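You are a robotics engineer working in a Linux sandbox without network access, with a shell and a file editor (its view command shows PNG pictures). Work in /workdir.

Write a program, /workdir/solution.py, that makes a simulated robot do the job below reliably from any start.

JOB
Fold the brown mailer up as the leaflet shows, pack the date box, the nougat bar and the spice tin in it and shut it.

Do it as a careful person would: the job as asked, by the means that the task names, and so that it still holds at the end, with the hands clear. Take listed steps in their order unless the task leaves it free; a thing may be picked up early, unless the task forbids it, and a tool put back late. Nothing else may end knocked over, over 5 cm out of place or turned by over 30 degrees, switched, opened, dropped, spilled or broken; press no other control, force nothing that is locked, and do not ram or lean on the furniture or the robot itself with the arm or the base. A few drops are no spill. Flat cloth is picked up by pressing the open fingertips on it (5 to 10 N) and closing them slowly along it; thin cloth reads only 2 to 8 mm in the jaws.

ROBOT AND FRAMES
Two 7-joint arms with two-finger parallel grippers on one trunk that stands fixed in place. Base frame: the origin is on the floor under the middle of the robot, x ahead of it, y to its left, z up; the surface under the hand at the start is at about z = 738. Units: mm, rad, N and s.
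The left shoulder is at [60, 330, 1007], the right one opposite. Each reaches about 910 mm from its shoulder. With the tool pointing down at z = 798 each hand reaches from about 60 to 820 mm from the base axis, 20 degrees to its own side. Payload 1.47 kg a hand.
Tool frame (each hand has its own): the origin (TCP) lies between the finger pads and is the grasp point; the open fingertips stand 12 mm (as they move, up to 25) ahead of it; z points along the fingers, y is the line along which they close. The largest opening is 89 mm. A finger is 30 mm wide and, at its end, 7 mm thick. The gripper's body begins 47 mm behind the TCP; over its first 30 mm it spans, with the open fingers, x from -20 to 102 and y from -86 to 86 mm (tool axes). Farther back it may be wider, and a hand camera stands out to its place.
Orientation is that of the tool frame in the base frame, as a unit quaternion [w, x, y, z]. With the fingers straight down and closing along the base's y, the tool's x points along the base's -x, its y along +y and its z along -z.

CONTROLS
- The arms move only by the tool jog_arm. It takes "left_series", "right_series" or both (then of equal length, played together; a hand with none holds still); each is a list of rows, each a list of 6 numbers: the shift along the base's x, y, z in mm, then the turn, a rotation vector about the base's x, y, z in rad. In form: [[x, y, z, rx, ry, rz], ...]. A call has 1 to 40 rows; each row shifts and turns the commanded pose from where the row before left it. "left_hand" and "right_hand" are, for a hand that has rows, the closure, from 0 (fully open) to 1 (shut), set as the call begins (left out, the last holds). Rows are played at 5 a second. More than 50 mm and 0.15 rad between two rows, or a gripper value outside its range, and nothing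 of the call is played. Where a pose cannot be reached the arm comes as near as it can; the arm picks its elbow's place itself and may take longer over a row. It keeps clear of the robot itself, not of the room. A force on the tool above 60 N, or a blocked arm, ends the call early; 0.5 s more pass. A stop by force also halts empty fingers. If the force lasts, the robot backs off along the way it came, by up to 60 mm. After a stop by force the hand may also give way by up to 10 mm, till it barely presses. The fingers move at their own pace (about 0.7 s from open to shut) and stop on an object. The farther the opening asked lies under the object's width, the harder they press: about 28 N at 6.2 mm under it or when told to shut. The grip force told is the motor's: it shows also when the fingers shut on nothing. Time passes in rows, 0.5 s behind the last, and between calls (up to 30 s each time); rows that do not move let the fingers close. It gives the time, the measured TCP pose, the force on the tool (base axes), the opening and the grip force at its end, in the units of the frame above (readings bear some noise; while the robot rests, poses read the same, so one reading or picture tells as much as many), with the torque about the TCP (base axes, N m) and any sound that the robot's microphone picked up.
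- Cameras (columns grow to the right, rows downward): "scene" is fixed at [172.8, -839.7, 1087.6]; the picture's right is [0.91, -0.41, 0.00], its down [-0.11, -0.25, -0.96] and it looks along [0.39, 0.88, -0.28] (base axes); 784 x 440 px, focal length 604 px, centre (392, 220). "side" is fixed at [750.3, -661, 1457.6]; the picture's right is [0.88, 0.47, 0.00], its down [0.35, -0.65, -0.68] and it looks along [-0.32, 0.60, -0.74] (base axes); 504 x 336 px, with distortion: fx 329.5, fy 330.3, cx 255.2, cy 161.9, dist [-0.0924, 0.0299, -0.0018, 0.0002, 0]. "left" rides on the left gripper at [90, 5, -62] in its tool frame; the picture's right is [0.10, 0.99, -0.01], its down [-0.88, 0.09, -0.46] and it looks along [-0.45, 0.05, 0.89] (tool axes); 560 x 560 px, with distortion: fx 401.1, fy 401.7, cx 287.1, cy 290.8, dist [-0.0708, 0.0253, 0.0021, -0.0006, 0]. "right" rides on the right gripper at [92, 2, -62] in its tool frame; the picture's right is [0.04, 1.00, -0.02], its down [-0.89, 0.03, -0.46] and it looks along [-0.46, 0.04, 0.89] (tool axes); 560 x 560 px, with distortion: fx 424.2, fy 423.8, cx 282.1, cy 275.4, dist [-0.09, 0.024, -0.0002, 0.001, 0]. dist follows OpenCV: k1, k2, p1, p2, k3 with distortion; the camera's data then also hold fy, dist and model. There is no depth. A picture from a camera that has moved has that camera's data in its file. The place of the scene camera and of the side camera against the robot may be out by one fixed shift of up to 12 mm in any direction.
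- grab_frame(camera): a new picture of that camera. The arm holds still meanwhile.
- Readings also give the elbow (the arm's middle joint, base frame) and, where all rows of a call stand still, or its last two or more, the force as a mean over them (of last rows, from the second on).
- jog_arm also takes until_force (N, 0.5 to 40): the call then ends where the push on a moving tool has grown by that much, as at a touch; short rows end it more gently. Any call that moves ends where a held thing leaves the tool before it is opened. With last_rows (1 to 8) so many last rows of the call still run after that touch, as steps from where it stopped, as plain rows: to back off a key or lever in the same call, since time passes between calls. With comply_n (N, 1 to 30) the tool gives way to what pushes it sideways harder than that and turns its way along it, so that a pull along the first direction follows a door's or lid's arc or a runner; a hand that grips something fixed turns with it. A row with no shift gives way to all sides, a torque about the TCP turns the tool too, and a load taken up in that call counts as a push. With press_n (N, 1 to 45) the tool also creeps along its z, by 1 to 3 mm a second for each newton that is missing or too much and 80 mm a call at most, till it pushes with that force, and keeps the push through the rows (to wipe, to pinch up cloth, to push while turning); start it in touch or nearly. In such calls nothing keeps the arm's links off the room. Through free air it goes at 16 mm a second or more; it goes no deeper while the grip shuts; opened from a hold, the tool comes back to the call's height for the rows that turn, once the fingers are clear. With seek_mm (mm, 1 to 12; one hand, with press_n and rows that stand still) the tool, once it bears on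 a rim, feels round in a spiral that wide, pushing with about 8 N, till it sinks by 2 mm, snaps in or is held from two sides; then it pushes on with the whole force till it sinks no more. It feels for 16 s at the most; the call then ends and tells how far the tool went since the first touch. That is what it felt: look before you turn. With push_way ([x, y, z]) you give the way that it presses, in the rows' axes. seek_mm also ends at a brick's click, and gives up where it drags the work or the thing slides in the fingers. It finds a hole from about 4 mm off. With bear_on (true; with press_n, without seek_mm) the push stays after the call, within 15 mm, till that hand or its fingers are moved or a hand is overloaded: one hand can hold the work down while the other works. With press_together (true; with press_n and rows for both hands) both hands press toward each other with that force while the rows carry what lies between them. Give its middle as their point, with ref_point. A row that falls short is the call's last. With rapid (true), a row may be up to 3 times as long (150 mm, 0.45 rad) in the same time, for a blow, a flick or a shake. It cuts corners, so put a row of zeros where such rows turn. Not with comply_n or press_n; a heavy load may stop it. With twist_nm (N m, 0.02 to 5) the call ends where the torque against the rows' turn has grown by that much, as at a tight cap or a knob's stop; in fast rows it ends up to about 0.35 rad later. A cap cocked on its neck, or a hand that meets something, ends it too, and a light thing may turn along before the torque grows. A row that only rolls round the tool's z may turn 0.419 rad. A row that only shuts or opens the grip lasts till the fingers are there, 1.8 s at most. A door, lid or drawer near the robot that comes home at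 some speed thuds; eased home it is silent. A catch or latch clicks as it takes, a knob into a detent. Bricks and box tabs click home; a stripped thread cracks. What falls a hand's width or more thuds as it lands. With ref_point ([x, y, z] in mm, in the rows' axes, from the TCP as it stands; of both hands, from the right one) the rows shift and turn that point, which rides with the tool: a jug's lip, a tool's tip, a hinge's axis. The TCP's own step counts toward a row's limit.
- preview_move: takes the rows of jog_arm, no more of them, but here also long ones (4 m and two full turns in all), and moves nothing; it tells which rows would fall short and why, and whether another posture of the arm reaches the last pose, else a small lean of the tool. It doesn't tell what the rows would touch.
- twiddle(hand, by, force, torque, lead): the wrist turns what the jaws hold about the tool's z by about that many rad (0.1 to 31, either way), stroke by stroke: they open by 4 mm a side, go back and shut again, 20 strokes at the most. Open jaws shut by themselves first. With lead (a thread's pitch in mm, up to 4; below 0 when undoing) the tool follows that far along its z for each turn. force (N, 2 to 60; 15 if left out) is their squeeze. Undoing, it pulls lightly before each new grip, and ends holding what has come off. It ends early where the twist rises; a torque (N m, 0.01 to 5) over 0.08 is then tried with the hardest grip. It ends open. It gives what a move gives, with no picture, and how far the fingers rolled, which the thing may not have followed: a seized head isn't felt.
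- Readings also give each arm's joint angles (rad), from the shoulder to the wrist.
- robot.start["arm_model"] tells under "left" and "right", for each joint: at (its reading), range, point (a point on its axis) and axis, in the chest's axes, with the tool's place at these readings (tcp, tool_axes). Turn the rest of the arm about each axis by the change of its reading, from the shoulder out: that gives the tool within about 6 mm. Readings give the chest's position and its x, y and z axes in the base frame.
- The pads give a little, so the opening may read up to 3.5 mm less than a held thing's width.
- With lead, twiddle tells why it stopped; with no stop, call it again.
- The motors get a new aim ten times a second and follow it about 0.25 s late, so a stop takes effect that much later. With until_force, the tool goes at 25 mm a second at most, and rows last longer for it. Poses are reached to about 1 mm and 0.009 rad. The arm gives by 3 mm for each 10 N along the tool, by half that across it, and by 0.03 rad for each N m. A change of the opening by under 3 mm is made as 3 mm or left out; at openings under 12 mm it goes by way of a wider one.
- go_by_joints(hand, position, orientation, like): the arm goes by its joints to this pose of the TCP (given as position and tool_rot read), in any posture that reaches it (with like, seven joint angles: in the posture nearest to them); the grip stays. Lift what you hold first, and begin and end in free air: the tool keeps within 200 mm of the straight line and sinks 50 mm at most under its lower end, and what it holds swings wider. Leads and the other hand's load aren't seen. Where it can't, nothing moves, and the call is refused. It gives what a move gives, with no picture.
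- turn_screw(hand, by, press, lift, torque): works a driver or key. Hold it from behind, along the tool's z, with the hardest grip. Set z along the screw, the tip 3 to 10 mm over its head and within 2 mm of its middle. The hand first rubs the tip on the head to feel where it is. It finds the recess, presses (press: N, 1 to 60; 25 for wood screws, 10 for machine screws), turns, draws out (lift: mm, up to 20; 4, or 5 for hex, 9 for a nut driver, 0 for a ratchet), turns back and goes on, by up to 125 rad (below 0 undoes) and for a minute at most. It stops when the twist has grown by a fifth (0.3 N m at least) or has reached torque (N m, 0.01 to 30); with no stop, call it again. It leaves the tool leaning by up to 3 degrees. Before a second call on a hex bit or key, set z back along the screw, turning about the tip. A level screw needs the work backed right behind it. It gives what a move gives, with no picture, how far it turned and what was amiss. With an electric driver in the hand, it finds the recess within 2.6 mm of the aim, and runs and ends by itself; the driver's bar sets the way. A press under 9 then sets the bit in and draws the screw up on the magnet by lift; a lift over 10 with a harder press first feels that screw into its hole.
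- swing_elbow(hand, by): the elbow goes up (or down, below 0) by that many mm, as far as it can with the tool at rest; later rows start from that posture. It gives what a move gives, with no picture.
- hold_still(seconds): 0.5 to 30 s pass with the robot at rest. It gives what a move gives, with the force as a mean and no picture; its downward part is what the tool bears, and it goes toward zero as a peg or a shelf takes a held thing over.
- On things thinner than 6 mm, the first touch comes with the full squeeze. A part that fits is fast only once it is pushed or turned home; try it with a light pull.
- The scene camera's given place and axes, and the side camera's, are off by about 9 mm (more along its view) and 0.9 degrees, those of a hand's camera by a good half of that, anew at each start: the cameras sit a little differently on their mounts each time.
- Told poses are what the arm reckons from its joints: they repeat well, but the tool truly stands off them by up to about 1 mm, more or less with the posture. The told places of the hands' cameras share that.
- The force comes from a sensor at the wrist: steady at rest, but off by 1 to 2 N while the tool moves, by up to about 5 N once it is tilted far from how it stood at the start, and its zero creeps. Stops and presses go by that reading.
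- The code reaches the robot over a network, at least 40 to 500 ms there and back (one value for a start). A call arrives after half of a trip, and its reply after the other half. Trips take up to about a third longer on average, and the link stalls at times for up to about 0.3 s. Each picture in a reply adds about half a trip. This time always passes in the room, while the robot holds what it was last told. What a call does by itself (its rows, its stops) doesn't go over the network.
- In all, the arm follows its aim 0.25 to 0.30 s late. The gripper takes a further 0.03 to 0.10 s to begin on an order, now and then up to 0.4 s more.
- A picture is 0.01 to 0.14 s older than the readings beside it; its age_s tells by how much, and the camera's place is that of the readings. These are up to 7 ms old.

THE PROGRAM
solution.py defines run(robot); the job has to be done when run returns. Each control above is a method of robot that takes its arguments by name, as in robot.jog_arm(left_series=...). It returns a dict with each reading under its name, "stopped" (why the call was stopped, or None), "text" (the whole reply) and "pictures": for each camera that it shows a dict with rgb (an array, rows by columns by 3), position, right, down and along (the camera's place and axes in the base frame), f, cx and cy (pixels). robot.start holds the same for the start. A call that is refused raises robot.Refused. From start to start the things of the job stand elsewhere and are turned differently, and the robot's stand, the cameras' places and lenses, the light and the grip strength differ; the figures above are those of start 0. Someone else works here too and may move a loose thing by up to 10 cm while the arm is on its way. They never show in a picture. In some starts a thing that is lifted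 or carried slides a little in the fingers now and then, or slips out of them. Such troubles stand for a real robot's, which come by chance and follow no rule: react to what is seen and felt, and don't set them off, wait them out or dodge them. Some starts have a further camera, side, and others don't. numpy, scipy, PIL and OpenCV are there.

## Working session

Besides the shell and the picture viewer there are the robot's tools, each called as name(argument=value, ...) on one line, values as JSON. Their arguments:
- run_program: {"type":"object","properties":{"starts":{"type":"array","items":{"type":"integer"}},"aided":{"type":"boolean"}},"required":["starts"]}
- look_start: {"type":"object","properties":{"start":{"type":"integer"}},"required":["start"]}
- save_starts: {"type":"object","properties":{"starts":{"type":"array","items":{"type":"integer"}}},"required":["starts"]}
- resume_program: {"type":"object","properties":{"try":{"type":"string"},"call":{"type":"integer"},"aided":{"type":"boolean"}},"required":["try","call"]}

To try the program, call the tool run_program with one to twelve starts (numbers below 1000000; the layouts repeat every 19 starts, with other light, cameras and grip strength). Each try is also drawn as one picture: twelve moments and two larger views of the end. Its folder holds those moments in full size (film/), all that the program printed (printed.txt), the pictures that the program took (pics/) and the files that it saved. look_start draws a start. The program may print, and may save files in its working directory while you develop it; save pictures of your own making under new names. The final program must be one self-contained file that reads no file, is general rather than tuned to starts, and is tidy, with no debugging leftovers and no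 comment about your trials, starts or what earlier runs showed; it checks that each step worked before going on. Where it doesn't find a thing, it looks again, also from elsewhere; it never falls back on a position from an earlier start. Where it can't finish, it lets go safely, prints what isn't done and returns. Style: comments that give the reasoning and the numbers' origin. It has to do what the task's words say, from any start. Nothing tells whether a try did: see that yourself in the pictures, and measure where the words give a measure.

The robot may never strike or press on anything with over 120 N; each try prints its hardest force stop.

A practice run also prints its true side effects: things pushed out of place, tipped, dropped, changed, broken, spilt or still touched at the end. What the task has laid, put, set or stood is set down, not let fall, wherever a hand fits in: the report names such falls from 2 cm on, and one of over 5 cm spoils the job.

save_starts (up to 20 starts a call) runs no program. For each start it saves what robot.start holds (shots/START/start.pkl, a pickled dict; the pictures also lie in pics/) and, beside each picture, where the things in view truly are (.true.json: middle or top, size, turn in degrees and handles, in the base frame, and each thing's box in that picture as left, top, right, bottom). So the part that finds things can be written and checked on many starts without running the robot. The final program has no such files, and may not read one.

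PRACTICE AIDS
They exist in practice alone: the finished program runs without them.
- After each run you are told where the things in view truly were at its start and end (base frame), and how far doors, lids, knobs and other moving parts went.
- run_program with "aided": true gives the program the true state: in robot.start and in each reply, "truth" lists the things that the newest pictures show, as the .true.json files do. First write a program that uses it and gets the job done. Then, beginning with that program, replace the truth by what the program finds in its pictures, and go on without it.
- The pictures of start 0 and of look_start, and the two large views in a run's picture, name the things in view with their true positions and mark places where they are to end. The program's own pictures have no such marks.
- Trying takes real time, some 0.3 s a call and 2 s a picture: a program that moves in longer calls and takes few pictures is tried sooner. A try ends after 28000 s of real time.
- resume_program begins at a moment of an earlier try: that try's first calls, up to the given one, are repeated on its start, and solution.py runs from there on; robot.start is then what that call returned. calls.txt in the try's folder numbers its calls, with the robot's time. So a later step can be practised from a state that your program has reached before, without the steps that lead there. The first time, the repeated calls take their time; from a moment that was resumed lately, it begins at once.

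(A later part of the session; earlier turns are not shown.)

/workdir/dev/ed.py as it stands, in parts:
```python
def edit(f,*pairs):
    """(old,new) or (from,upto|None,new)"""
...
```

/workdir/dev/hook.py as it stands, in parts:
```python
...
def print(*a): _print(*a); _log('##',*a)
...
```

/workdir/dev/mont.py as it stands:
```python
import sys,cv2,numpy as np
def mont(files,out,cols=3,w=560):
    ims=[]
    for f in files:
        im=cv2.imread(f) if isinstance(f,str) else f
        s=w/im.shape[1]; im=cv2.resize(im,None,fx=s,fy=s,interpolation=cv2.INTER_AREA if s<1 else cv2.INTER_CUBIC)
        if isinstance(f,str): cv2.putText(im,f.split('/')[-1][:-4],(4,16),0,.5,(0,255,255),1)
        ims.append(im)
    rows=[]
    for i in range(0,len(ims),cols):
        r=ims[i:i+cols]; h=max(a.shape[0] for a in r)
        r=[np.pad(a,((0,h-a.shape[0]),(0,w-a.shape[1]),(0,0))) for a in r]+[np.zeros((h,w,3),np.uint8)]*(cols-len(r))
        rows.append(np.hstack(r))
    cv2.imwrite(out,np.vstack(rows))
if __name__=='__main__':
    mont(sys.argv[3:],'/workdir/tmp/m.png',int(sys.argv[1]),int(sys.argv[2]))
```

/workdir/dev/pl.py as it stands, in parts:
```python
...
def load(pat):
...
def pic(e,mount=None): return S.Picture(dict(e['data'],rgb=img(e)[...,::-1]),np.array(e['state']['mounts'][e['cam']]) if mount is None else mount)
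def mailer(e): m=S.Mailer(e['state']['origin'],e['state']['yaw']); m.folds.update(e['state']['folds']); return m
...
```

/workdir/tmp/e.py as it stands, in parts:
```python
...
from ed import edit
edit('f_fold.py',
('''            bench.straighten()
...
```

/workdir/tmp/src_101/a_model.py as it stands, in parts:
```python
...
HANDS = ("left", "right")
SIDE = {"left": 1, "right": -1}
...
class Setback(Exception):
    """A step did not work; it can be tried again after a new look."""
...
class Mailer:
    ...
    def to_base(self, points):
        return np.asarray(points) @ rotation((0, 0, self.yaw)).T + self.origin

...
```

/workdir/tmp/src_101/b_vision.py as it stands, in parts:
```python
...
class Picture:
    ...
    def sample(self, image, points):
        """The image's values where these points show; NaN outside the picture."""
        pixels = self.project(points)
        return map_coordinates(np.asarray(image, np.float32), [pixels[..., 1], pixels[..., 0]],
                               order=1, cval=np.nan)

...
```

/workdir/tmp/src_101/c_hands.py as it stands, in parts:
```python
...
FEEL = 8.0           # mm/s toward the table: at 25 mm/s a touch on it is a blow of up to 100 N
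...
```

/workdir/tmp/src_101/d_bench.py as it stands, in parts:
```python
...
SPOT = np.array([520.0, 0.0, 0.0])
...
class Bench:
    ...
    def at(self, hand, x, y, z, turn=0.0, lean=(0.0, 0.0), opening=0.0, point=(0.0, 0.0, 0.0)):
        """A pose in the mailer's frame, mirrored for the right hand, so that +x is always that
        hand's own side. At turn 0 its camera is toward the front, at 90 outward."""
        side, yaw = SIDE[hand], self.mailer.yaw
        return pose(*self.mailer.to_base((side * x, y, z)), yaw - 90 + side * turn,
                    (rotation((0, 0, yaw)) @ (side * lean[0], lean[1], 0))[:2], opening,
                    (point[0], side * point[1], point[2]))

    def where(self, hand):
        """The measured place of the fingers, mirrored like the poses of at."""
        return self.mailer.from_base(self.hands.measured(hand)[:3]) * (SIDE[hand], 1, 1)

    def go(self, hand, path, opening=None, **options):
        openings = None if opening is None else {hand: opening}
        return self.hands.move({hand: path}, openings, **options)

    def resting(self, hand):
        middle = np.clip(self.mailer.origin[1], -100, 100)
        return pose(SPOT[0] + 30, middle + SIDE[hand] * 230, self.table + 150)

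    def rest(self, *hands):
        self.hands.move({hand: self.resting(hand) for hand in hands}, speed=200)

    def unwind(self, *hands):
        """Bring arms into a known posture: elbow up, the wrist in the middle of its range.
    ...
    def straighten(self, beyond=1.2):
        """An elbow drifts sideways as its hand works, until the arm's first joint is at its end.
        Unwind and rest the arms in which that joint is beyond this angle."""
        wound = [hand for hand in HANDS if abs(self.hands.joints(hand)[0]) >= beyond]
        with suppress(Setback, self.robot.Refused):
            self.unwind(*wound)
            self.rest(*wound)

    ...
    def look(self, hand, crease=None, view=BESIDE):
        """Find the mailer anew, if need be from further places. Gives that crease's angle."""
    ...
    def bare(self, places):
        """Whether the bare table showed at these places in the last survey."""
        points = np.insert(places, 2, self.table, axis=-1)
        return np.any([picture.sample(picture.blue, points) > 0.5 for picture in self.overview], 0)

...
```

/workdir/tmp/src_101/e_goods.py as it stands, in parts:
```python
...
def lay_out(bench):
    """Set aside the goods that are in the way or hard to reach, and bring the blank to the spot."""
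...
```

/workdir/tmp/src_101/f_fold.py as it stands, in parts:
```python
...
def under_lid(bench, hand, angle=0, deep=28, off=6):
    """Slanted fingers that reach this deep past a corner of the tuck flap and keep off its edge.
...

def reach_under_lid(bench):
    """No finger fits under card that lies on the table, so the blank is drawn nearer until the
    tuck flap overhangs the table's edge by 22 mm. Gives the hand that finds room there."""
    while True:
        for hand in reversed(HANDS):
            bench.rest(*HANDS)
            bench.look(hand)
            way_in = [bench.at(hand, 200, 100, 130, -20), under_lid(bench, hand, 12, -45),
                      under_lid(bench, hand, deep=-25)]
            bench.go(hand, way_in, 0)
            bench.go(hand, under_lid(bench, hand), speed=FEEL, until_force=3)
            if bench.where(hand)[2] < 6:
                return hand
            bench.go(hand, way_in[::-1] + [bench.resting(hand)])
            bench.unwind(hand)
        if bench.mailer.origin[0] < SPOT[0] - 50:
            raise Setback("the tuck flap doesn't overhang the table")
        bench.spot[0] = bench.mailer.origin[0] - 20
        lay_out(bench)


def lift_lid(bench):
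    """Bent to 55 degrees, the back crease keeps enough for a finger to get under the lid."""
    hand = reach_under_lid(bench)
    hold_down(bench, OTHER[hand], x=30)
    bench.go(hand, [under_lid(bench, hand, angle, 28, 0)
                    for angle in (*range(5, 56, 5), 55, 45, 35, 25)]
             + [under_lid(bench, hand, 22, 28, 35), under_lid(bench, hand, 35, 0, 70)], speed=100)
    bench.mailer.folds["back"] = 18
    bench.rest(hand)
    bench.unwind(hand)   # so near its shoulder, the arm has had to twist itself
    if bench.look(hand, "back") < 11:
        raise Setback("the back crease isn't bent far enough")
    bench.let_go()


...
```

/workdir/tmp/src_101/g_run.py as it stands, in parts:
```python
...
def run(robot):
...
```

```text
truly, at the start (base frame, mm): brown mailer middle [557.0, -170.0, 741.0], turned 107.0 degrees; date box middle [741.0, 158.0, 749.0], turned 44.0 degrees; brown mailer inside top [554.0, -171.0, 743.0], turned 107.0 degrees; nougat bar middle [605.0, -447.0, 748.0], turned 112.0 degrees; spice tin middle [380.0, -446.0, 749.0], turned -45.0 degrees; brown mailer left lid wing middle [425.0, -317.0, 741.0], turned to 0.0 degrees (shut 90.0, open 0.0); brown mailer left back ear middle [511.0, -302.0, 741.0], turned to 0.0 degrees (shut 90.0, open 0.0); brown mailer right inner wall middle [502.0, 6.0, 741.0], turned to 0.0 degrees (shut 90.0, open 0.0); brown mailer left inner wall middle [613.0, -345.0, 741.0], turned to 0.0 degrees (shut 90.0, open 0.0); brown mailer right wall top middle [512.0, -24.0, 741.0], turned to 0.0 degrees (shut 90.0, open 0.0); brown mailer right back ear middle [444.0, -88.0, 741.0], turned to 0.0 degrees (shut 90.0, open 0.0); brown mailer left wall top middle [603.0, -315.0, 741.0],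 turned to 0.0 degrees (shut 90.0, open 0.0); brown mailer left outer wall middle [593.0, -284.0, 741.0], turned to -0.0 degrees (shut 90.0, open 0.0); brown mailer right outer wall middle [522.0, -55.0, 741.0], turned to -0.0 degrees (shut 90.0, open 0.0); brown mailer right lid wing middle [365.0, -124.0, 741.0], turned to 0.0 degrees (shut 90.0, open 0.0); brown mailer lid middle [396.0, -220.0, 741.0], turned to -0.0 degrees (shut 90.0, open 0.0)
truly, at the end (base frame, mm): brown mailer middle [507.0, 5.0, 741.0], turned 89.0 degrees; date box middle [479.0, 1.0, 752.0], turned -91.0 degrees; brown mailer inside top [503.0, 5.0, 743.0], turned 89.0 degrees; nougat bar middle [526.0, 5.0, 751.0], turned 90.0 degrees; spice tin middle [495.0, 5.0, 770.0], turned -15.0 degrees; brown mailer right wall top middle [508.0, 93.0, 799.0], turned to 88.6 degrees (shut 90.0, open 0.0); brown mailer left wall top middle [506.0, -82.0, 799.0], turned to 87.9 degrees (shut 90.0, open 0.0); brown mailer left front ear middle [538.0, -83.0, 769.0], turned to 89.5 degrees (shut 90.0, open 0.0); brown mailer right front ear middle [539.0, 93.0, 769.0], turned to 89.5 degrees (shut 90.0, open 0.0); brown mailer right outer wall middle [508.0, 96.0, 770.0], turned to 89.5 degrees (shut 90.0, open 0.0); brown mailer left outer wall middle [506.0, -86.0, 770.0], turned to 89.5 degrees (shut 90.0, open 0.0); brown mailer right inner wall middle [508.0, 89.0, 771.0], turned to 90.7 degrees (shut 90.0, open 0.0); brown mailer left inner wall middle [506.0, -79.0, 771.0], turned to 91.4 degrees (shut 90.0, open 0.0); brown mailer right lid wing middle [507.0, 84.0, 776.0], turned to 91.7 degrees (shut 90.0, open 0.0); brown mailer left lid wing middle [505.0, -74.0, 776.0], turned to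 90.7 degrees (shut 90.0, open 0.0); brown mailer right back ear middle [476.0, 93.0, 768.0], turned to 89.5 degrees (shut 90.0, open 0.0)
truly, parts that move: brown mailer left lid wing turns from 90 (shut) to 0 (open) degrees: 0 at the start, 0 to 152.7 on the way, 90.7 at the end; brown mailer left back ear turns from 90 (shut) to 0 (open) degrees: 0 at the start, 0 to 150.9 on the way, 89.5 at the end; brown mailer right inner wall turns from 90 (shut) to 0 (open) degrees: 0 at the start, 0 to 108.8 on the way, 90.7 at the end; brown mailer left inner wall turns from 90 (shut) to 0 (open) degrees: 0 at the start, 0 to 109.6 on the way, 91.4 at the end; brown mailer right wall top turns from 90 (shut) to 0 (open) degrees: 0 at the start, -0.3 to 99.3 on the way, 88.6 at the end; brown mailer right back ear turns from 90 (shut) to 0 (open) degrees: 0 at the start, 0 to 151.1 on the way, 89.5 at the end; brown mailer left wall top turns from 90 (shut) to 0 (open) degrees: 0 at the start, -0.3 to 97.9 on the way, 87.9 at the end; brown mailer left outer wall turns from 90 (shut) to 0 (open) degrees: -0 at the start, -0 to 90 on the way, 89.5 at the end
Setback while trying to lay the blank out: the date box is out of reach
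The mailer is folded, packed and shut.

start 158: the program ran to its end; ended at 1797 s after 1009 calls; force stops 0; side effects: none; picture: runs/101_start158/film.png
truly, at the start (base frame, mm): brown mailer middle [457.0, -199.0, 734.0], turned -104.0 degrees; date box middle [783.0, -395.0, 741.0], turned -21.0 degrees; brown mailer inside top [461.0, -200.0, 735.0], turned -104.0 degrees; nougat bar middle [568.0, 219.0, 741.0], turned -138.0 degrees; spice tin middle [551.0, -430.0, 742.0], turned 22.0 degrees; brown mailer right wall top middle [419.0, -347.0, 734.0], turned to 0.0 degrees (shut 90.0, open 0.0); brown mailer right inner wall middle [411.0, -378.0, 734.0], turned to 0.0 degrees (shut 90.0, open 0.0); brown mailer right outer wall middle [427.0, -315.0, 734.0], turned to -0.0 degrees (shut 90.0, open 0.0); brown mailer left inner wall middle [503.0, -21.0, 734.0], turned to 0.0 degrees (shut 90.0, open 0.0); brown mailer left wall top middle [495.0, -52.0, 734.0], turned to 0.0 degrees (shut 90.0, open 0.0); brown mailer right front ear middle [347.0, -287.0, 734.0], turned to -0.0 degrees (shut 90.0, open 0.0); brown mailer right back ear middle [510.0, -329.0, 734.0], turned to 0.0 degrees (shut 90.0, open 0.0); brown mailer left outer wall middle [487.0, -83.0, 734.0], turned to -0.0 degrees (shut 90.0, open 0.0); brown mailer left front ear middle [403.0, -70.0, 734.0], turned to -0.0 degrees (shut 90.0, open 0.0); brown mailer left back ear middle [566.0, -111.0, 734.0], turned to 0.0 degrees (shut 90.0, open 0.0); brown mailer front wall middle [374.0, -178.0, 734.0], turned to -0.0 degrees (shut 90.0, open 0.0)
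truly, at the end (base frame, mm): brown mailer middle [514.0, 9.0, 734.0], turned 86.0 degrees; date box middle [482.0, 10.0, 744.0], turned -94.0 degrees; brown mailer inside top [510.0, 9.0, 735.0], turned 86.0 degrees; nougat bar middle [535.0, 7.0, 744.0], turned 86.0 degrees; spice tin middle [506.0, 12.0, 763.0], turned 94.0 degrees; brown mailer right wall top middle [519.0, 96.0, 792.0], turned to 88.7 degrees (shut 90.0, open 0.0); brown mailer left wall top middle [508.0, -79.0, 792.0], turned to 89.4 degrees (shut 90.0, open 0.0); brown mailer left front ear middle [540.0, -81.0, 762.0], turned to 89.5 degrees (shut 90.0, open 0.0); brown mailer left outer wall middle [508.0, -82.0, 763.0], turned to 89.5 degrees (shut 90.0, open 0.0); brown mailer right outer wall middle [520.0, 100.0, 763.0], turned to 89.5 degrees (shut 90.0, open 0.0); brown mailer right front ear middle [551.0, 94.0, 762.0], turned to 89.5 degrees (shut 90.0, open 0.0); brown mailer left inner wall middle [508.0, -75.0, 763.0], turned to 89.9 degrees (shut 90.0, open 0.0); brown mailer right inner wall middle [519.0, 93.0, 763.0], turned to 90.6 degrees (shut 90.0, open 0.0); brown mailer right lid wing middle [518.0, 88.0, 768.0], turned to 90.2 degrees (shut 90.0, open 0.0); brown mailer left lid wing middle [508.0, -70.0, 768.0], turned to 91.9 degrees (shut 90.0, open 0.0); brown mailer right back ear middle [488.0, 98.0, 761.0], turned to 89.5 degrees (shut 90.0, open 0.0)
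truly, parts that move: brown mailer right wall top turns from 90 (shut) to 0 (open) degrees: 0 at the start, -0.3 to 98.4 on the way, 88.7 at the end; brown mailer right inner wall turns from 90 (shut) to 0 (open) degrees: 0 at the start, 0 to 107.9 on the way, 90.6 at the end; brown mailer right outer wall turns from 90 (shut) to 0 (open) degrees: -0 at the start, -5.1 to 90.4 on the way, 89.5 at the end; brown mailer left inner wall turns from 90 (shut) to 0 (open) degrees: 0 at the start, 0 to 108.3 on the way, 89.9 at the end; brown mailer left wall top turns from 90 (shut) to 0 (open) degrees: 0 at the start, -0.3 to 99 on the way, 89.4 at the end; brown mailer right front ear turns from 90 (shut) to 0 (open) degrees: -0 at the start, -0.4 to 153.1 on the way, 89.5 at the end; brown mailer right back ear turns from 90 (shut) to 0 (open) degrees: 0 at the start, -0.3 to 149.7 on the way, 89.5 at the end; brown mailer left outer wall turns from 90 (shut) to 0 (open) degrees: -0 at the start, -0.3 to 90.4 on the way, 89.5 at the end
Setback while trying to lay the blank out: the nougat bar isn't between the fingers
The mailer is folded, packed and shut.

start 161: the program ran to its end; ended at 1321 s after 666 calls; force stops 0; side effects: none; picture: runs/101_start161/film.png
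truly, at the start (base frame, mm): brown mailer middle [534.0, 62.0, 745.0], turned -148.0 degrees; date box middle [629.0, -299.0, 752.0], turned -144.0 degrees; brown mailer inside top [536.0, 58.0, 746.0], turned -148.0 degrees; nougat bar middle [401.0, 281.0, 752.0], turned -136.0 degrees; spice tin middle [453.0, -292.0, 752.0], turned 148.0 degrees; brown mailer right lid wing middle [540.0, -136.0, 745.0], turned to 0.0 degrees (shut 90.0, open 0.0); brown mailer tuck flap middle [668.0, -149.0, 745.0], turned to -0.0 degrees (shut 90.0, open 0.0); brown mailer lid middle [625.0, -82.0, 745.0], turned to -0.0 degrees (shut 90.0, open 0.0); brown mailer right back ear middle [484.0, -70.0, 745.0], turned to 0.0 degrees (shut 90.0, open 0.0); brown mailer front wall middle [488.0, 134.0, 745.0], turned to 0.0 degrees (shut 90.0, open 0.0); brown mailer back wall middle [580.0, -11.0, 745.0], turned to -0.0 degrees (shut 90.0, open 0.0); brown mailer right front ear middle [394.0, 73.0, 745.0], turned to -0.0 degrees (shut 90.0, open 0.0); brown mailer left front ear middle [584.0, 193.0, 745.0], turned to -0.0 degrees (shut 90.0, open 0.0); brown mailer left lid wing middle [710.0, -28.0, 745.0], turned to 0.0 degrees (shut 90.0, open 0.0); brown mailer right wall top middle [405.0, -20.0, 745.0], turned to 0.0 degrees (shut 90.0, open 0.0); brown mailer right inner wall middle [379.0, -37.0, 745.0], turned to 0.0 degrees (shut 90.0, open 0.0)
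truly, at the end (base frame, mm): brown mailer middle [514.0, 8.0, 745.0], turned 88.0 degrees; date box middle [483.0, 10.0, 755.0], turned -92.0 degrees; brown mailer inside top [510.0, 9.0, 746.0], turned 88.0 degrees; nougat bar middle [534.0, 9.0, 755.0], turned -93.0 degrees; spice tin middle [504.0, 9.0, 773.0], turned 99.0 degrees; brown mailer right wall top middle [517.0, 96.0, 803.0], turned to 88.4 degrees (shut 90.0, open 0.0); brown mailer left wall top middle [511.0, -79.0, 803.0], turned to 91.0 degrees (shut 90.0, open 0.0); brown mailer left front ear middle [543.0, -80.0, 773.0], turned to 89.5 degrees (shut 90.0, open 0.0); brown mailer right outer wall middle [517.0, 99.0, 774.0], turned to 89.5 degrees (shut 90.0, open 0.0); brown mailer left outer wall middle [511.0, -83.0, 774.0], turned to 89.5 degrees (shut 90.0, open 0.0); brown mailer right front ear middle [549.0, 95.0, 773.0], turned to 89.5 degrees (shut 90.0, open 0.0); brown mailer right inner wall middle [517.0, 92.0, 775.0], turned to 90.9 degrees (shut 90.0, open 0.0); brown mailer right lid wing middle [516.0, 88.0, 779.0], turned to 89.8 degrees (shut 90.0, open 0.0); brown mailer left lid wing middle [511.0, -71.0, 779.0], turned to 90.4 degrees (shut 90.0, open 0.0); brown mailer left inner wall middle [511.0, -75.0, 774.0], turned to 88.3 degrees (shut 90.0, open 0.0); brown mailer right back ear middle [486.0, 97.0, 772.0], turned to 89.5 degrees (shut 90.0, open 0.0)
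truly, parts that move: brown mailer right lid wing turns from 90 (shut) to 0 (open) degrees: 0 at the start, 0 to 151.6 on the way, 89.8 at the end; brown mailer tuck flap turns from 90 (shut) to 0 (open) degrees: -0 at the start, -0 to 114.6 on the way, 88.1 at the end; brown mailer lid turns from 90 (shut) to 0 (open) degrees: -0 at the start, -72.4 to 91.4 on the way, 91.4 at the end; brown mailer right back ear turns from 90 (shut) to 0 (open) degrees: 0 at the start, 0 to 150.8 on the way, 89.5 at the end; brown mailer front wall turns from 90 (shut) to 0 (open) degrees: 0 at the start, 0 to 128.9 on the way, 89.4 at the end; brown mailer back wall turns from 90 (shut) to 0 (open) degrees: -0 at the start, -0 to 130.4 on the way, 91 at the end; brown mailer right front ear turns from 90 (shut) to 0 (open) degrees: -0 at the start, -0.8 to 152.2 on the way, 89.5 at the end; brown mailer left front ear turns from 90 (shut) to 0 (open) degrees: -0 at the start, -0.9 to 155.2 on the way, 89.5 at the end
The mailer is folded, packed and shut.

start 164: the program ran to its end; ended at 1568 s after 735 calls; force stops 0; side effects: none; picture: runs/101_start164/film.png
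truly, at the start (base frame, mm): brown mailer middle [449.0, 134.0, 746.0], turned -53.0 degrees; date box middle [570.0, -274.0, 753.0], turned -21.0 degrees; brown mailer inside top [453.0, 136.0, 747.0], turned -53.0 degrees; nougat bar middle [515.0, 407.0, 753.0], turned 7.0 degrees; spice tin middle [489.0, -147.0, 753.0], turned -41.0 degrees; brown mailer left back ear middle [448.0, 274.0, 746.0], turned to 0.0 degrees (shut 90.0, open 0.0); brown mailer left lid wing middle [523.0, 317.0, 746.0], turned to 0.0 degrees (shut 90.0, open 0.0); brown mailer left outer wall middle [377.0, 229.0, 746.0], turned to -0.0 degrees (shut 90.0, open 0.0); brown mailer left wall top middle [357.0, 255.0, 746.0], turned to 0.0 degrees (shut 90.0, open 0.0); brown mailer left inner wall middle [337.0, 280.0, 746.0], turned to 0.0 degrees (shut 90.0, open 0.0); brown mailer back wall middle [517.0, 186.0, 746.0], turned to -0.0 degrees (shut 90.0, open 0.0); brown mailer right front ear middle [451.0, -7.0, 746.0], turned to -0.0 degrees (shut 90.0, open 0.0); brown mailer lid middle [584.0, 237.0, 746.0], turned to -0.0 degrees (shut 90.0, open 0.0); brown mailer left front ear middle [314.0, 172.0, 746.0], turned to -0.0 degrees (shut 90.0, open 0.0); brown mailer right inner wall middle [561.0, -12.0, 746.0], turned to 0.0 degrees (shut 90.0, open 0.0); brown mailer right wall top middle [542.0, 13.0, 746.0], turned to 0.0 degrees (shut 90.0, open 0.0)
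truly, at the end (base frame, mm): brown mailer middle [514.0, 16.0, 746.0], turned 90.0 degrees; date box middle [484.0, 21.0, 756.0], turned 89.0 degrees; brown mailer inside top [510.0, 16.0, 747.0], turned 90.0 degrees; nougat bar middle [535.0, 18.0, 756.0], turned 89.0 degrees; spice tin middle [504.0, 18.0, 774.0], turned -116.0 degrees; brown mailer left wall top middle [515.0, -72.0, 804.0], turned to 87.7 degrees (shut 90.0, open 0.0); brown mailer right wall top middle [514.0, 104.0, 804.0], turned to 88.0 degrees (shut 90.0, open 0.0); brown mailer left outer wall middle [515.0, -75.0, 775.0], turned to 89.5 degrees (shut 90.0, open 0.0); brown mailer left front ear middle [547.0, -71.0, 774.0], turned to 89.5 degrees (shut 90.0, open 0.0); brown mailer right front ear middle [546.0, 104.0, 774.0], turned to 89.5 degrees (shut 90.0, open 0.0); brown mailer right outer wall middle [514.0, 107.0, 775.0], turned to 89.5 degrees (shut 90.0, open 0.0); brown mailer left inner wall middle [515.0, -68.0, 775.0], turned to 91.6 degrees (shut 90.0, open 0.0); brown mailer left lid wing middle [514.0, -63.0, 780.0], turned to 90.2 degrees (shut 90.0, open 0.0); brown mailer right inner wall middle [514.0, 100.0, 775.0], turned to 91.3 degrees (shut 90.0, open 0.0); brown mailer right lid wing middle [513.0, 96.0, 780.0], turned to 90.0 degrees (shut 90.0, open 0.0); brown mailer left back ear middle [484.0, -72.0, 773.0], turned to 89.5 degrees (shut 90.0, open 0.0)
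truly, parts that move: brown mailer left back ear turns from 90 (shut) to 0 (open) degrees: 0 at the start, 0 to 151.8 on the way, 89.5 at the end; brown mailer left lid wing turns from 90 (shut) to 0 (open) degrees: 0 at the start, -0.2 to 152.1 on the way, 90.2 at the end; brown mailer left outer wall turns from 90 (shut) to 0 (open) degrees: -0 at the start, -0 to 90 on the way, 89.5 at the end; brown mailer left wall top turns from 90 (shut) to 0 (open) degrees: 0 at the start, -0.3 to 98 on the way, 87.7 at the end; brown mailer left inner wall turns from 90 (shut) to 0 (open) degrees: 0 at the start, 0 to 109.5 on the way, 91.6 at the end; brown mailer back wall turns from 90 (shut) to 0 (open) degrees: -0 at the start, -0 to 130 on the way, 90.9 at the end; brown mailer right front ear turns from 90 (shut) to 0 (open) degrees: -0 at the start, -0.6 to 152.9 on the way, 89.5 at the end; brown mailer lid turns from 90 (shut) to 0 (open) degrees: -0 at the start, -72.6 to 91.5 on the way, 91.5 at the end
The mailer is folded, packed and shut.

start 167: the program ran to its end; ended at 1434 s after 759 calls; force stops 0; side effects: none; picture: runs/101_start167/film.png
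truly, at the start (base frame, mm): brown mailer middle [510.0, -46.0, 748.0], turned -64.0 degrees; date box middle [406.0, 309.0, 756.0], turned -52.0 degrees; brown mailer inside top [513.0, -45.0, 750.0], turned -64.0 degrees; nougat bar middle [736.0, -181.0, 755.0], turned -129.0 degrees; spice tin middle [538.0, -383.0, 756.0], turned -127.0 degrees; brown mailer left inner wall middle [430.0, 119.0, 748.0], turned to 0.0 degrees (shut 90.0, open 0.0); brown mailer left wall top middle [443.0, 91.0, 748.0], turned to 0.0 degrees (shut 90.0, open 0.0); brown mailer left outer wall middle [458.0, 62.0, 748.0], turned to -0.0 degrees (shut 90.0, open 0.0); brown mailer left back ear middle [537.0, 91.0, 748.0], turned to 0.0 degrees (shut 90.0, open 0.0); brown mailer left front ear middle [385.0, 18.0, 748.0], turned to -0.0 degrees (shut 90.0, open 0.0); brown mailer left lid wing middle [619.0, 118.0, 748.0], turned to 0.0 degrees (shut 90.0, open 0.0); brown mailer right front ear middle [483.0, -184.0, 748.0], turned to -0.0 degrees (shut 90.0, open 0.0); brown mailer back wall middle [587.0, -9.0, 748.0], turned to -0.0 degrees (shut 90.0, open 0.0); brown mailer front wall middle [433.0, -83.0, 748.0], turned to 0.0 degrees (shut 90.0, open 0.0); brown mailer right outer wall middle [562.0, -154.0, 748.0], turned to -0.0 degrees (shut 90.0, open 0.0); brown mailer right wall top middle [576.0, -184.0, 748.0], turned to 0.0 degrees (shut 90.0, open 0.0)
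truly, at the end (base frame, mm): brown mailer middle [510.0, 8.0, 748.0], turned 89.0 degrees; date box middle [480.0, 10.0, 759.0], turned -91.0 degrees; brown mailer inside top [506.0, 8.0, 750.0], turned 89.0 degrees; nougat bar middle [529.0, 13.0, 758.0], turned -91.0 degrees; spice tin middle [501.0, 7.0, 777.0], turned -127.0 degrees; brown mailer left wall top middle [508.0, -80.0, 806.0], turned to 88.9 degrees (shut 90.0, open 0.0); brown mailer right wall top middle [512.0, 95.0, 806.0], turned to 87.2 degrees (shut 90.0, open 0.0); brown mailer left front ear middle [539.0, -81.0, 776.0], turned to 89.5 degrees (shut 90.0, open 0.0); brown mailer left outer wall middle [507.0, -83.0, 777.0], turned to 89.5 degrees (shut 90.0, open 0.0); brown mailer right outer wall middle [512.0, 99.0, 777.0], turned to 89.5 degrees (shut 90.0, open 0.0); brown mailer right front ear middle [544.0, 94.0, 776.0], turned to 89.5 degrees (shut 90.0, open 0.0); brown mailer left inner wall middle [508.0, -76.0, 778.0], turned to 90.4 degrees (shut 90.0, open 0.0); brown mailer left lid wing middle [507.0, -72.0, 783.0], turned to 90.7 degrees (shut 90.0, open 0.0); brown mailer right inner wall middle [512.0, 92.0, 778.0], turned to 92.1 degrees (shut 90.0, open 0.0); brown mailer right lid wing middle [511.0, 87.0, 783.0], turned to 90.0 degrees (shut 90.0, open 0.0); brown mailer right back ear middle [481.0, 96.0, 775.0], turned to 89.5 degrees (shut 90.0, open 0.0)
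truly, parts that move: brown mailer left inner wall turns from 90 (shut) to 0 (open) degrees: 0 at the start, 0 to 108.3 on the way, 90.4 at the end; brown mailer left wall top turns from 90 (shut) to 0 (open) degrees: 0 at the start, -0.3 to 99.4 on the way, 88.9 at the end; brown mailer left outer wall turns from 90 (shut) to 0 (open) degrees: -0 at the start, -0.1 to 90.4 on the way, 89.5 at the end; brown mailer left back ear turns from 90 (shut) to 0 (open) degrees: 0 at the start, 0 to 152.5 on the way, 89.5 at the end; brown mailer left front ear turns from 90 (shut) to 0 (open) degrees: -0 at the start, -0.7 to 154.9 on the way, 89.5 at the end; brown mailer left lid wing turns from 90 (shut) to 0 (open) degrees: 0 at the start, -0.2 to 152.9 on the way, 90.7 at the end; brown mailer right front ear turns from 90 (shut) to 0 (open) degrees: -0 at the start, -0.8 to 152.8 on the way, 89.5 at the end; brown mailer back wall turns from 90 (shut) to 0 (open) degrees: -0 at the start, -0 to 129.4 on the way, 91.1 at the end
The mailer is folded, packed and shut.

start 168: the program ran to its end; ended at 1728 s after 756 calls; force stops 0; side effects: none; picture: runs/101_start168/film.png
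truly, at the start (base frame, mm): brown mailer middle [548.0, -117.0, 739.0], turned 22.0 degrees; date box middle [401.0, 227.0, 747.0], turned 89.0 degrees; brown mailer inside top [547.0, -114.0, 741.0], turned 22.0 degrees; nougat bar middle [719.0, -332.0, 746.0], turned 38.0 degrees; spice tin middle [439.0, -344.0, 747.0], turned -80.0 degrees; brown mailer left front ear middle [475.0, -237.0, 739.0], turned to -0.0 degrees (shut 90.0, open 0.0); brown mailer tuck flap middle [456.0, 114.0, 739.0], turned to -0.0 degrees (shut 90.0, open 0.0); brown mailer lid middle [485.0, 40.0, 739.0], turned to -0.0 degrees (shut 90.0, open 0.0); brown mailer right lid wing middle [579.0, 78.0, 739.0], turned to 0.0 degrees (shut 90.0, open 0.0); brown mailer left inner wall middle [377.0, -186.0, 739.0], turned to 0.0 degrees (shut 90.0, open 0.0); brown mailer left wall top middle [407.0, -174.0, 739.0], turned to 0.0 degrees (shut 90.0, open 0.0); brown mailer left outer wall middle [437.0, -162.0, 739.0], turned to -0.0 degrees (shut 90.0, open 0.0); brown mailer back wall middle [517.0, -38.0, 739.0], turned to -0.0 degrees (shut 90.0, open 0.0); brown mailer left lid wing middle [392.0, 3.0, 739.0], turned to 0.0 degrees (shut 90.0, open 0.0); brown mailer right back ear middle [621.0, 2.0, 739.0], turned to 0.0 degrees (shut 90.0, open 0.0); brown mailer front wall middle [580.0, -197.0, 739.0], turned to 0.0 degrees (shut 90.0, open 0.0)
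truly, at the end (base frame, mm): brown mailer middle [510.0, -2.0, 739.0], turned 89.0 degrees; date box middle [481.0, 0.0, 750.0], turned 89.0 degrees; brown mailer inside top [506.0, -2.0, 741.0], turned 89.0 degrees; nougat bar middle [530.0, -3.0, 749.0], turned 89.0 degrees; spice tin middle [497.0, -3.0, 768.0], turned -81.0 degrees; brown mailer right wall top middle [512.0, 86.0, 797.0], turned to 89.2 degrees (shut 90.0, open 0.0); brown mailer left wall top middle [508.0, -90.0, 797.0], turned to 86.7 degrees (shut 90.0, open 0.0); brown mailer left front ear middle [540.0, -90.0, 767.0], turned to 89.5 degrees (shut 90.0, open 0.0); brown mailer right outer wall middle [512.0, 89.0, 768.0], turned to 89.5 degrees (shut 90.0, open 0.0); brown mailer right front ear middle [544.0, 85.0, 767.0], turned to 89.5 degrees (shut 90.0, open 0.0); brown mailer left outer wall middle [508.0, -93.0, 768.0], turned to 89.5 degrees (shut 90.0, open 0.0); brown mailer right inner wall middle [512.0, 82.0, 769.0], turned to 90.1 degrees (shut 90.0, open 0.0); brown mailer right lid wing middle [511.0, 77.0, 774.0], turned to 90.6 degrees (shut 90.0, open 0.0); brown mailer left inner wall middle [508.0, -86.0, 769.0], turned to 92.5 degrees (shut 90.0, open 0.0); brown mailer left lid wing middle [508.0, -81.0, 774.0], turned to 90.2 degrees (shut 90.0, open 0.0); brown mailer right back ear middle [481.0, 86.0, 766.0], turned to 89.5 degrees (shut 90.0, open 0.0)
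truly, parts that move: brown mailer left front ear turns from 90 (shut) to 0 (open) degrees: -0 at the start, -0.6 to 154.4 on the way, 89.5 at the end; brown mailer tuck flap turns from 90 (shut) to 0 (open) degrees: -0 at the start, -0 to 116.6 on the way, 88.3 at the end; brown mailer lid turns from 90 (shut) to 0 (open) degrees: -0 at the start, -71.8 to 91.3 on the way, 91.3 at the end; brown mailer right lid wing turns from 90 (shut) to 0 (open) degrees: 0 at the start, 0 to 152.8 on the way, 90.6 at the end; brown mailer left inner wall turns from 90 (shut) to 0 (open) degrees: 0 at the start, 0 to 110.7 on the way, 92.5 at the end; brown mailer left wall top turns from 90 (shut) to 0 (open) degrees: 0 at the start, -0.3 to 98.2 on the way, 86.7 at the end; brown mailer left outer wall turns from 90 (shut) to 0 (open) degrees: -0 at the start, -0 to 90 on the way, 89.5 at the end; brown mailer back wall turns from 90 (shut) to 0 (open) degrees: -0 at the start, -0 to 130.2 on the way, 91.1 at the end
The mailer is folded, packed and shut.

start 169: the program ran to its end; ended at 1356 s after 626 calls; force stops 0; side effects: none; picture: runs/101_start169/film.png
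truly, at the start (base frame, mm): brown mailer middle [603.0, -1.0, 741.0], turned 118.0 degrees; date box middle [678.0, -285.0, 749.0], turned 113.0 degrees; brown mailer inside top [599.0, -3.0, 743.0], turned 118.0 degrees; nougat bar middle [632.0, 299.0, 748.0], turned -14.0 degrees; spice tin middle [572.0, -286.0, 749.0], turned -118.0 degrees; brown mailer right back ear middle [475.0, 58.0, 741.0], turned to 0.0 degrees (shut 90.0, open 0.0); brown mailer right inner wall middle [515.0, 161.0, 741.0], turned to 0.0 degrees (shut 90.0, open 0.0); brown mailer right wall top middle [530.0, 133.0, 741.0], turned to 0.0 degrees (shut 90.0, open 0.0); brown mailer right outer wall middle [545.0, 105.0, 741.0], turned to -0.0 degrees (shut 90.0, open 0.0); brown mailer right lid wing middle [405.0, 7.0, 741.0], turned to 0.0 degrees (shut 90.0, open 0.0); brown mailer right front ear middle [623.0, 138.0, 741.0], turned to -0.0 degrees (shut 90.0, open 0.0); brown mailer back wall middle [527.0, -42.0, 741.0], turned to -0.0 degrees (shut 90.0, open 0.0); brown mailer tuck flap middle [383.0, -120.0, 741.0], turned to -0.0 degrees (shut 90.0, open 0.0); brown mailer left lid wing middle [501.0, -170.0, 741.0], turned to 0.0 degrees (shut 90.0, open 0.0); brown mailer lid middle [453.0, -81.0, 741.0], turned to -0.0 degrees (shut 90.0, open 0.0); brown mailer front wall middle [677.0, 40.0, 741.0], turned to 0.0 degrees (shut 90.0, open 0.0)
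truly, at the end (base frame, mm): brown mailer middle [512.0, 16.0, 741.0], turned 89.0 degrees; date box middle [481.0, 12.0, 752.0], turned 89.0 degrees; brown mailer inside top [508.0, 16.0, 743.0], turned 89.0 degrees; nougat bar middle [533.0, 13.0, 751.0], turned -92.0 degrees; spice tin middle [503.0, 18.0, 770.0], turned -119.0 degrees; brown mailer right wall top middle [514.0, 103.0, 800.0], turned to 87.8 degrees (shut 90.0, open 0.0); brown mailer left wall top middle [510.0, -72.0, 799.0], turned to 90.1 degrees (shut 90.0, open 0.0); brown mailer right outer wall middle [514.0, 107.0, 771.0], turned to 89.5 degrees (shut 90.0, open 0.0); brown mailer left front ear middle [542.0, -73.0, 769.0], turned to 89.5 degrees (shut 90.0, open 0.0); brown mailer right front ear middle [545.0, 103.0, 769.0], turned to 89.5 degrees (shut 90.0, open 0.0); brown mailer left outer wall middle [510.0, -75.0, 771.0], turned to 89.5 degrees (shut 90.0, open 0.0); brown mailer right inner wall middle [513.0, 99.0, 771.0], turned to 91.5 degrees (shut 90.0, open 0.0); brown mailer right lid wing middle [513.0, 95.0, 776.0], turned to 90.3 degrees (shut 90.0, open 0.0); brown mailer left lid wing middle [510.0, -64.0, 776.0], turned to 90.2 degrees (shut 90.0, open 0.0); brown mailer left inner wall middle [510.0, -68.0, 771.0], turned to 89.2 degrees (shut 90.0, open 0.0); brown mailer right back ear middle [482.0, 104.0, 769.0], turned to 89.5 degrees (shut 90.0, open 0.0)
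truly, parts that move: brown mailer right back ear turns from 90 (shut) to 0 (open) degrees: 0 at the start, 0 to 149.6 on the way, 89.5 at the end; brown mailer right inner wall turns from 90 (shut) to 0 (open) degrees: 0 at the start, 0 to 109.6 on the way, 91.5 at the end; brown mailer right wall top turns from 90 (shut) to 0 (open) degrees: 0 at the start, -0.3 to 98.4 on the way, 87.8 at the end; brown mailer right outer wall turns from 90 (shut) to 0 (open) degrees: -0 at the start, -0.7 to 90.5 on the way, 89.5 at the end; brown mailer right lid wing turns from 90 (shut) to 0 (open) degrees: 0 at the start, 0 to 152.2 on the way, 90.3 at the end; brown mailer right front ear turns from 90 (shut) to 0 (open) degrees: -0 at the start, -0.7 to 151.4 on the way, 89.5 at the end; brown mailer back wall turns from 90 (shut) to 0 (open) degrees: -0 at the start, -0 to 130.3 on the way, 91 at the end; brown mailer tuck flap turns from 90 (shut) to 0 (open) degrees: -0 at the start, -0 to 114.9 on the way, 88.2 at the end
The mailer is folded, packed and shut.
```

```bash
cd /workdir
dev/st 101_start185 3 0 150 | grep "reach_under_lid:118[01] "; dev/st 101_start185 3 1 150 | grep "reach_under_lid:118[01] "; dev/st 101_start181 3 0 170 | grep -B2 -A1 "blocked" | head -5
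cat > tmp/te.py <<'E'
import sys; sys.path.insert(0,'dev')
from pl import *
from multiprocessing import Pool
def f(run):
    L=load(run); i=[k for k,e in enumerate(L) if 'reach_under' in e['who']][0]
    e0=L[i]; m=mailer(e0); out=run[4:].replace('start','')+' L%d'%(int(run.split('start')[1])%19)
    for nm,es in (('sv',[e for e in L[:i] if 'survey' in e['who'] or 'lay_out' in e['who']][-4:]),('cal',[e for e in L[:i] if 'calib' in e['who']][-6:])):
        P=[pic(e,np.array(e0['state']['mounts'][e['cam']])) for e in es]
        ys=np.arange(226,300); r=[]
        for x in (-120,-100,-85,85,100,120):
            pts=m.to_base(np.c_[np.full(len(ys),x),ys,np.zeros(len(ys))])
            b=np.any([p.sample(p.blue,pts)>0.5 for p in P],0)
            r.append('%3d/%2d'%(ys[b].max(),b.sum()) if b.any() else '  -   ')
        out+=' | %s '%nm+' '.join(r)
    return out
runs=[d.split('/')[-1] for r in ('092','095','097','101') for d in sorted(glob.glob('runs/'+r+'*'))]
runs.sort(key=lambda r:int(r.split('start')[1])%19)
for o in Pool(4).map(f,runs):
    if '/' in o: print(o)
E
python tmp/te.py; sed -n 13,76p src/b_vision.py
```

```text
 95 reach_under_lid:1180 t231 R[-105.3 270.6 16.7]F[-0 1 0]w0.0/23 
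 96 reach_under_lid:1181 t236 R[-96.5 270.5 -5.1]F[0 0 -0]w0.0/0 stopped in row 17 (right hand): the force on the tool passed its limit at 60 N (the r
 108 reach_under_lid:1180 t268 R[-104.4 269.2 16.7]F[-0 1 0]w0.0/19 
 109 reach_under_lid:1181 t273 R[-94.6 270.1 -5.4]F[-0 0 0]w0.0/19 stopped in row 17 (right hand): touch
 116 reach_under_lid:1180 t298 L[105.2 270.3 17.5]F[-0 -1 0]w0.0/20 
 117 reach_under_lid:1181 t305 L[85.1 270.4 -20.4]F[-1 -0 1]w0.0/19 stopped in row 29 (left hand): touch
 145 reach_under_lid:1180 t369 R[-104.8 270.9 17.8]F[-0 0 0]w0.0/22 
 146 reach_under_lid:1181 t378 R[-74.5 270.5 -30.9]F[-1 0 0]w0.0/22 
@192 look [500.3 0.2 742.1 90.2]  sh[0.84 0.84] 
 193 reach_under_lid:1180 t343 R[-104.3 269.7 16.3]F[0 0 1]w0.0/19 
 194 reach_under_lid:1181 t345 R[-103.2 270.4 13.0]F[0 0 1]w0.0/20 stopped in row 5 (right hand): the arm was blocked (arm near the robot's body)
## Setback while trying to lift the lid's edge: stopped in row 5 (right hand): the arm was blocked (arm near the robot's body); the commanded pose is now the measured one
 195 ease_off:591 t346 R[-103.0 270.4 12.4]F[-0 0 1]w17.9/0.2 
class Picture:
    """A hand camera's picture. mount is that camera's shift and turn against its told place."""

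    def __init__(self, data, mount):
        self.position = np.array(data["position"], float)
        self.axes = np.array([data["right"], data["down"], data["along"]], float)
        self.focal = np.array([data["f"], data.get("fy", data["f"])], float)
        self.centre = np.array([data["cx"], data["cy"]], float) - 0.5
        self.dist = np.array(data.get("dist", np.zeros(5)), float)
        self.mount = mount
        # Ratios of the colour channels hardly change in shadow. The warmth of the blue table
        # is about -0.4, that of brown card +0.4.
        smooth = cv2.GaussianBlur(np.asarray(data["rgb"], np.float32), (0, 0), 0.7)
        red, green, blue = np.log(smooth + 6).transpose(2, 0, 1)
        self.warmth = red - blue
        bluest = self.warmth <= np.percentile(self.warmth, 20)
        self.blue = self.warmth < min(0.42 * np.median(self.warmth[bluest]), -0.1)
        # How green, how pink and how bright an orange a pixel is. About half of the table's own
        # pinkness comes from the colour cast, which the nougat bar shares.
        pinkness = red + blue - 2 * green
        self.likeness = {"date box": np.minimum(green - red, green - blue),
                         "nougat bar": pinkness,
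                         "spice tin": self.warmth + red / 2}
        pink = pinkness > np.median(pinkness[bluest]) / 2 + 0.12
        self.coloured = {"date box": self.likeness["date box"] > 0.12,
                         "nougat bar": pink & (red - green > 0.05) & (blue - green > -0.2),
                         "spice tin": (red - green > 0.25) & (red - blue > 0.45)}
        # Shadow and gloss make the table's colour paler but keep its hue. What has another hue,
        # or is both pale and bright, as a glossy carton is, lies on the table or beyond it.
        tint = (red - green) + 1j * (blue - green)
        tint /= np.median(tint.real[bluest]) + 1j * np.median(tint.imag[bluest]) + 1e-6
        bright = green > np.median(green[bluest]) + 0.35
        self.foreign = (tint.real < np.where(bright, 0.3, 0.1)) | (np.abs(tint.imag) > 0.45)

    @property
    def eye(self):
        return self.position + self.mount[:3] @ self.axes

    def project(self, points):
        local = (points - self.eye) @ (rotation(self.mount[3:]) @ self.axes).T
        depth = np.maximum(local[..., 2], 1.0)
        x, y = local[..., 0] / depth, local[..., 1] / depth
        k1, k2, p1, p2, k3 = self.dist
        r = x * x + y * y
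        gain = 1 + r * (k1 + r * (k2 + r * k3))
        gain = np.where(r < 1.5, gain, 10.0)   # the lens model holds only within the view
        bent = np.stack([x * gain + 2 * p1 * x * y + p2 * (r + 2 * x * x),
                         y * gain + p1 * (r + 2 * y * y) + 2 * p2 * x * y], -1)
        return bent * self.focal + self.centre

    def sample(self, image, points):
        """The image's values where these points show; NaN outside the picture."""
        pixels = self.project(points)
        return map_coordinates(np.asarray(image, np.float32), [pixels[..., 1], pixels[..., 0]],
                               order=1, cval=np.nan)

    def onto(self, pixels, z):
        """Where the rays of these pixels meet the level z."""
        bent = (np.reshape(pixels, (-1, 1, 2)) - self.centre) / self.focal
        straight = cv2.undistortPoints(bent, np.eye(3), self.dist)[:, 0]
        rays = np.c_[straight, np.ones(len(straight))] @ rotation(self.mount[3:]) @ self.axes
        eye = self.eye
        return eye[:2] + rays[:, :2] * (z - eye[2]) / np.minimum(rays[:, 2:], -0.05)
multiprocessing.pool.RemoteTraceback: 
"""
Traceback (most recent call last):
  File "/workdir/tmp/te.py", line 5, in f
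    L=load(run); i=[k for k,e in enumerate(L) if 'reach_under' in e['who']][0]
                   ~~~~~~~~~~~~~~~~~~~~~~~~~~~~~~~~~~~~~~~~~~~~~~~~~~~~~~~~^^^
IndexError: list index out of range
"""

The above exception was the direct cause of the following exception:

Traceback (most recent call last):
  File "/workdir/tmp/te.py", line 18, in <module>
    for o in Pool(4).map(f,runs):
             ~~~~~~~~~~~^^^^^^^^
IndexError: list index out of range
```

```bash
cd /workdir; cat > tmp/te.py <<'E'
import sys; sys.path.insert(0,'dev')
from pl import *
from multiprocessing import Pool
def f(run):
    L=load(run); I=[k for k,e in enumerate(L) if 'reach_under' in e['who']]
    if not I: return ''
    i=I[0]; e0=L[i]; m=mailer(e0); out='%s L%-2d'%(run.split('start')[1],int(run.split('start')[1])%19)
    for nm,es in (('sv',[e for e in L[:i] if 'survey' in e['who'] or 'lay_out' in e['who']][-4:]),('cal',[e for e in L[:i] if 'calib' in e['who']][-6:])):
        P=[pic(e,np.array(e0['state']['mounts'][e['cam']])) for e in es]
        ys=np.arange(226,300); r=[]
        for x in (-120,-85,85,120):
            pts=m.to_base(np.c_[np.full(len(ys),x),ys,np.zeros(len(ys))])
            b=np.any([p.sample(p.blue,pts)>0.5 for p in P],0)
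            r.append('%3d/%2d'%(ys[b].max(),b.sum()) if b.any() else '-')
        out+=' | %s '%nm+' '.join(r)
    return out
runs=[d.split('/')[-1] for r in ('095','097','101') for d in sorted(glob.glob('runs/'+r+'*'))]
runs.sort(key=lambda r:int(r.split('start')[1])%19)
for o in Pool(4).map(f,runs):
    if '/' in o: print(o)
E
python tmp/te.py 2>&1 | tail -32
```

```text
119 L5  | sv 241/16 234/ 9 - - | cal 236/11 232/ 7 - -
157 L5  | sv 240/15 232/ 7 - - | cal 234/ 9 234/ 9 - -
160 L8  | sv 248/23 273/32 282/57 287/62 | cal 241/16 251/26 282/57 282/57
179 L8  | sv 246/21 253/28 283/58 288/63 | cal 240/15 250/25 283/58 281/56
123 L9  | sv 233/ 8 233/ 8 233/ 8 233/ 8 | cal 233/ 8 232/ 7 231/ 6 232/ 5
161 L9  | sv 234/ 9 233/ 8 235/10 237/12 | cal 234/ 9 233/ 8 238/13 235/10
143 L10 | sv 281/56 280/55 271/46 269/44 | cal 279/54 279/54 271/46 264/39
162 L10 | sv 279/54 277/52 271/46 268/43 | cal 281/56 280/55 271/46 263/38
181 L10 | sv 282/57 282/57 271/46 269/44 | cal 277/52 279/54 271/46 263/38
163 L11 | sv 263/38 258/33 236/11 232/ 7 | cal 259/34 259/34 235/10 231/ 6
126 L12 | sv - - - 230/ 5 | cal 278/ 1 - - 226/ 1
164 L12 | sv - - - 228/ 3 | cal - 238/ 5 - 227/ 2
166 L14 | sv 261/36 262/37 257/32 257/32 | cal 254/29 260/35 258/33 255/30
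185 L14 | sv 260/35 261/36 258/33 257/32 | cal 257/32 262/37 258/33 252/27
148 L15 | sv - - - - | cal 278/ 3 256/ 7 - -
167 L15 | sv - - - - | cal - - - 241/ 2
130 L16 | sv - - 246/21 254/29 | cal - - 248/23 247/22
168 L16 | sv - - 244/19 252/27 | cal - - 245/20 245/20
```

```bash
cd /workdir && sed -n 337,365p src/e_goods.py; python - <<'E'
import sys; sys.path.insert(0,'dev')
from ed import edit
edit('f_fold.py',
('def reach_under_lid(bench):','def lift_lid(bench):','''def table_edge(bench, hand):
    """The y at which the table ends beside the tuck flap, counted from the wings' end on."""
    beside = np.array(list(product([85, 120], range(226, 300), [0]))) * (SIDE[hand], 1, 1)
    return 225 + bench.bare(bench.mailer.to_base(beside)[:, :2]).sum() / 2


def reach_under_lid(bench):
    """No finger fits under card that lies on the table, so the blank is drawn nearer until the
    tuck flap overhangs the table's edge far enough. Gives the hand that finds room there."""
    while bench.mailer.origin[0] > SPOT[0] - 55:
        hand = min(reversed(HANDS), key=partial(table_edge, bench))
        wanting = table_edge(bench, hand) - 253   # the fingers' side comes down at y = 256.5
        # Much nearer, the arms get cramped; there the fingers feel for room whatever was seen.
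        if wanting <= 0 or bench.mailer.origin[0] < SPOT[0] - 25:
            bench.rest(*HANDS)
            bench.look(hand)
            way_in = [bench.at(hand, 200, 100, 130, -20), under_lid(bench, hand, 12, -45),
                      under_lid(bench, hand, deep=-25)]
            bench.go(hand, way_in, 0)
            bench.go(hand, under_lid(bench, hand), speed=FEEL, until_force=3)
            if bench.where(hand)[2] < 6:
                return hand
            bench.go(hand, way_in[::-1] + [bench.resting(hand)])
            bench.unwind(hand)
        bench.spot[0] = bench.mailer.origin[0] - np.clip(wanting + 4, 12, 22)
        lay_out(bench)
        bench.straighten(beyond=0)
    raise Setback("the tuck flap doesn't overhang the table")


'''))
E
```

```text
    bench.unwind(*HANDS)
    bench.survey(blank=True)
    calibrate(bench)


def lay_out(bench):
    """Set aside the goods that are in the way or hard to reach, and bring the blank to the spot."""
    for _ in range(8):
        bench.survey(blank=True)
        placed = (np.linalg.norm((bench.mailer.origin - bench.spot)[:2]) < 14
                  and abs(bench.mailer.yaw - SPOT_YAW) < 7)
        needed = swept(bench) | covered([ELBOW_ROOM] * int(placed))
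        in_the_way = [name for name, good in bench.goods.items()
                      if distance(needed, outline(good)).min() < (1 if placed else 12)
                      or placed and choose_grip(bench, name)[1][4:6].any()]
        for name in in_the_way:
            bench.hands.move({hand: aside(bench, hand) for hand in HANDS}, speed=220)
            set_aside(bench, name)
        if not in_the_way:
            if placed:
                return
            slide_blank(bench)
    raise Setback("the blank doesn't come to lie free at the spot")
```

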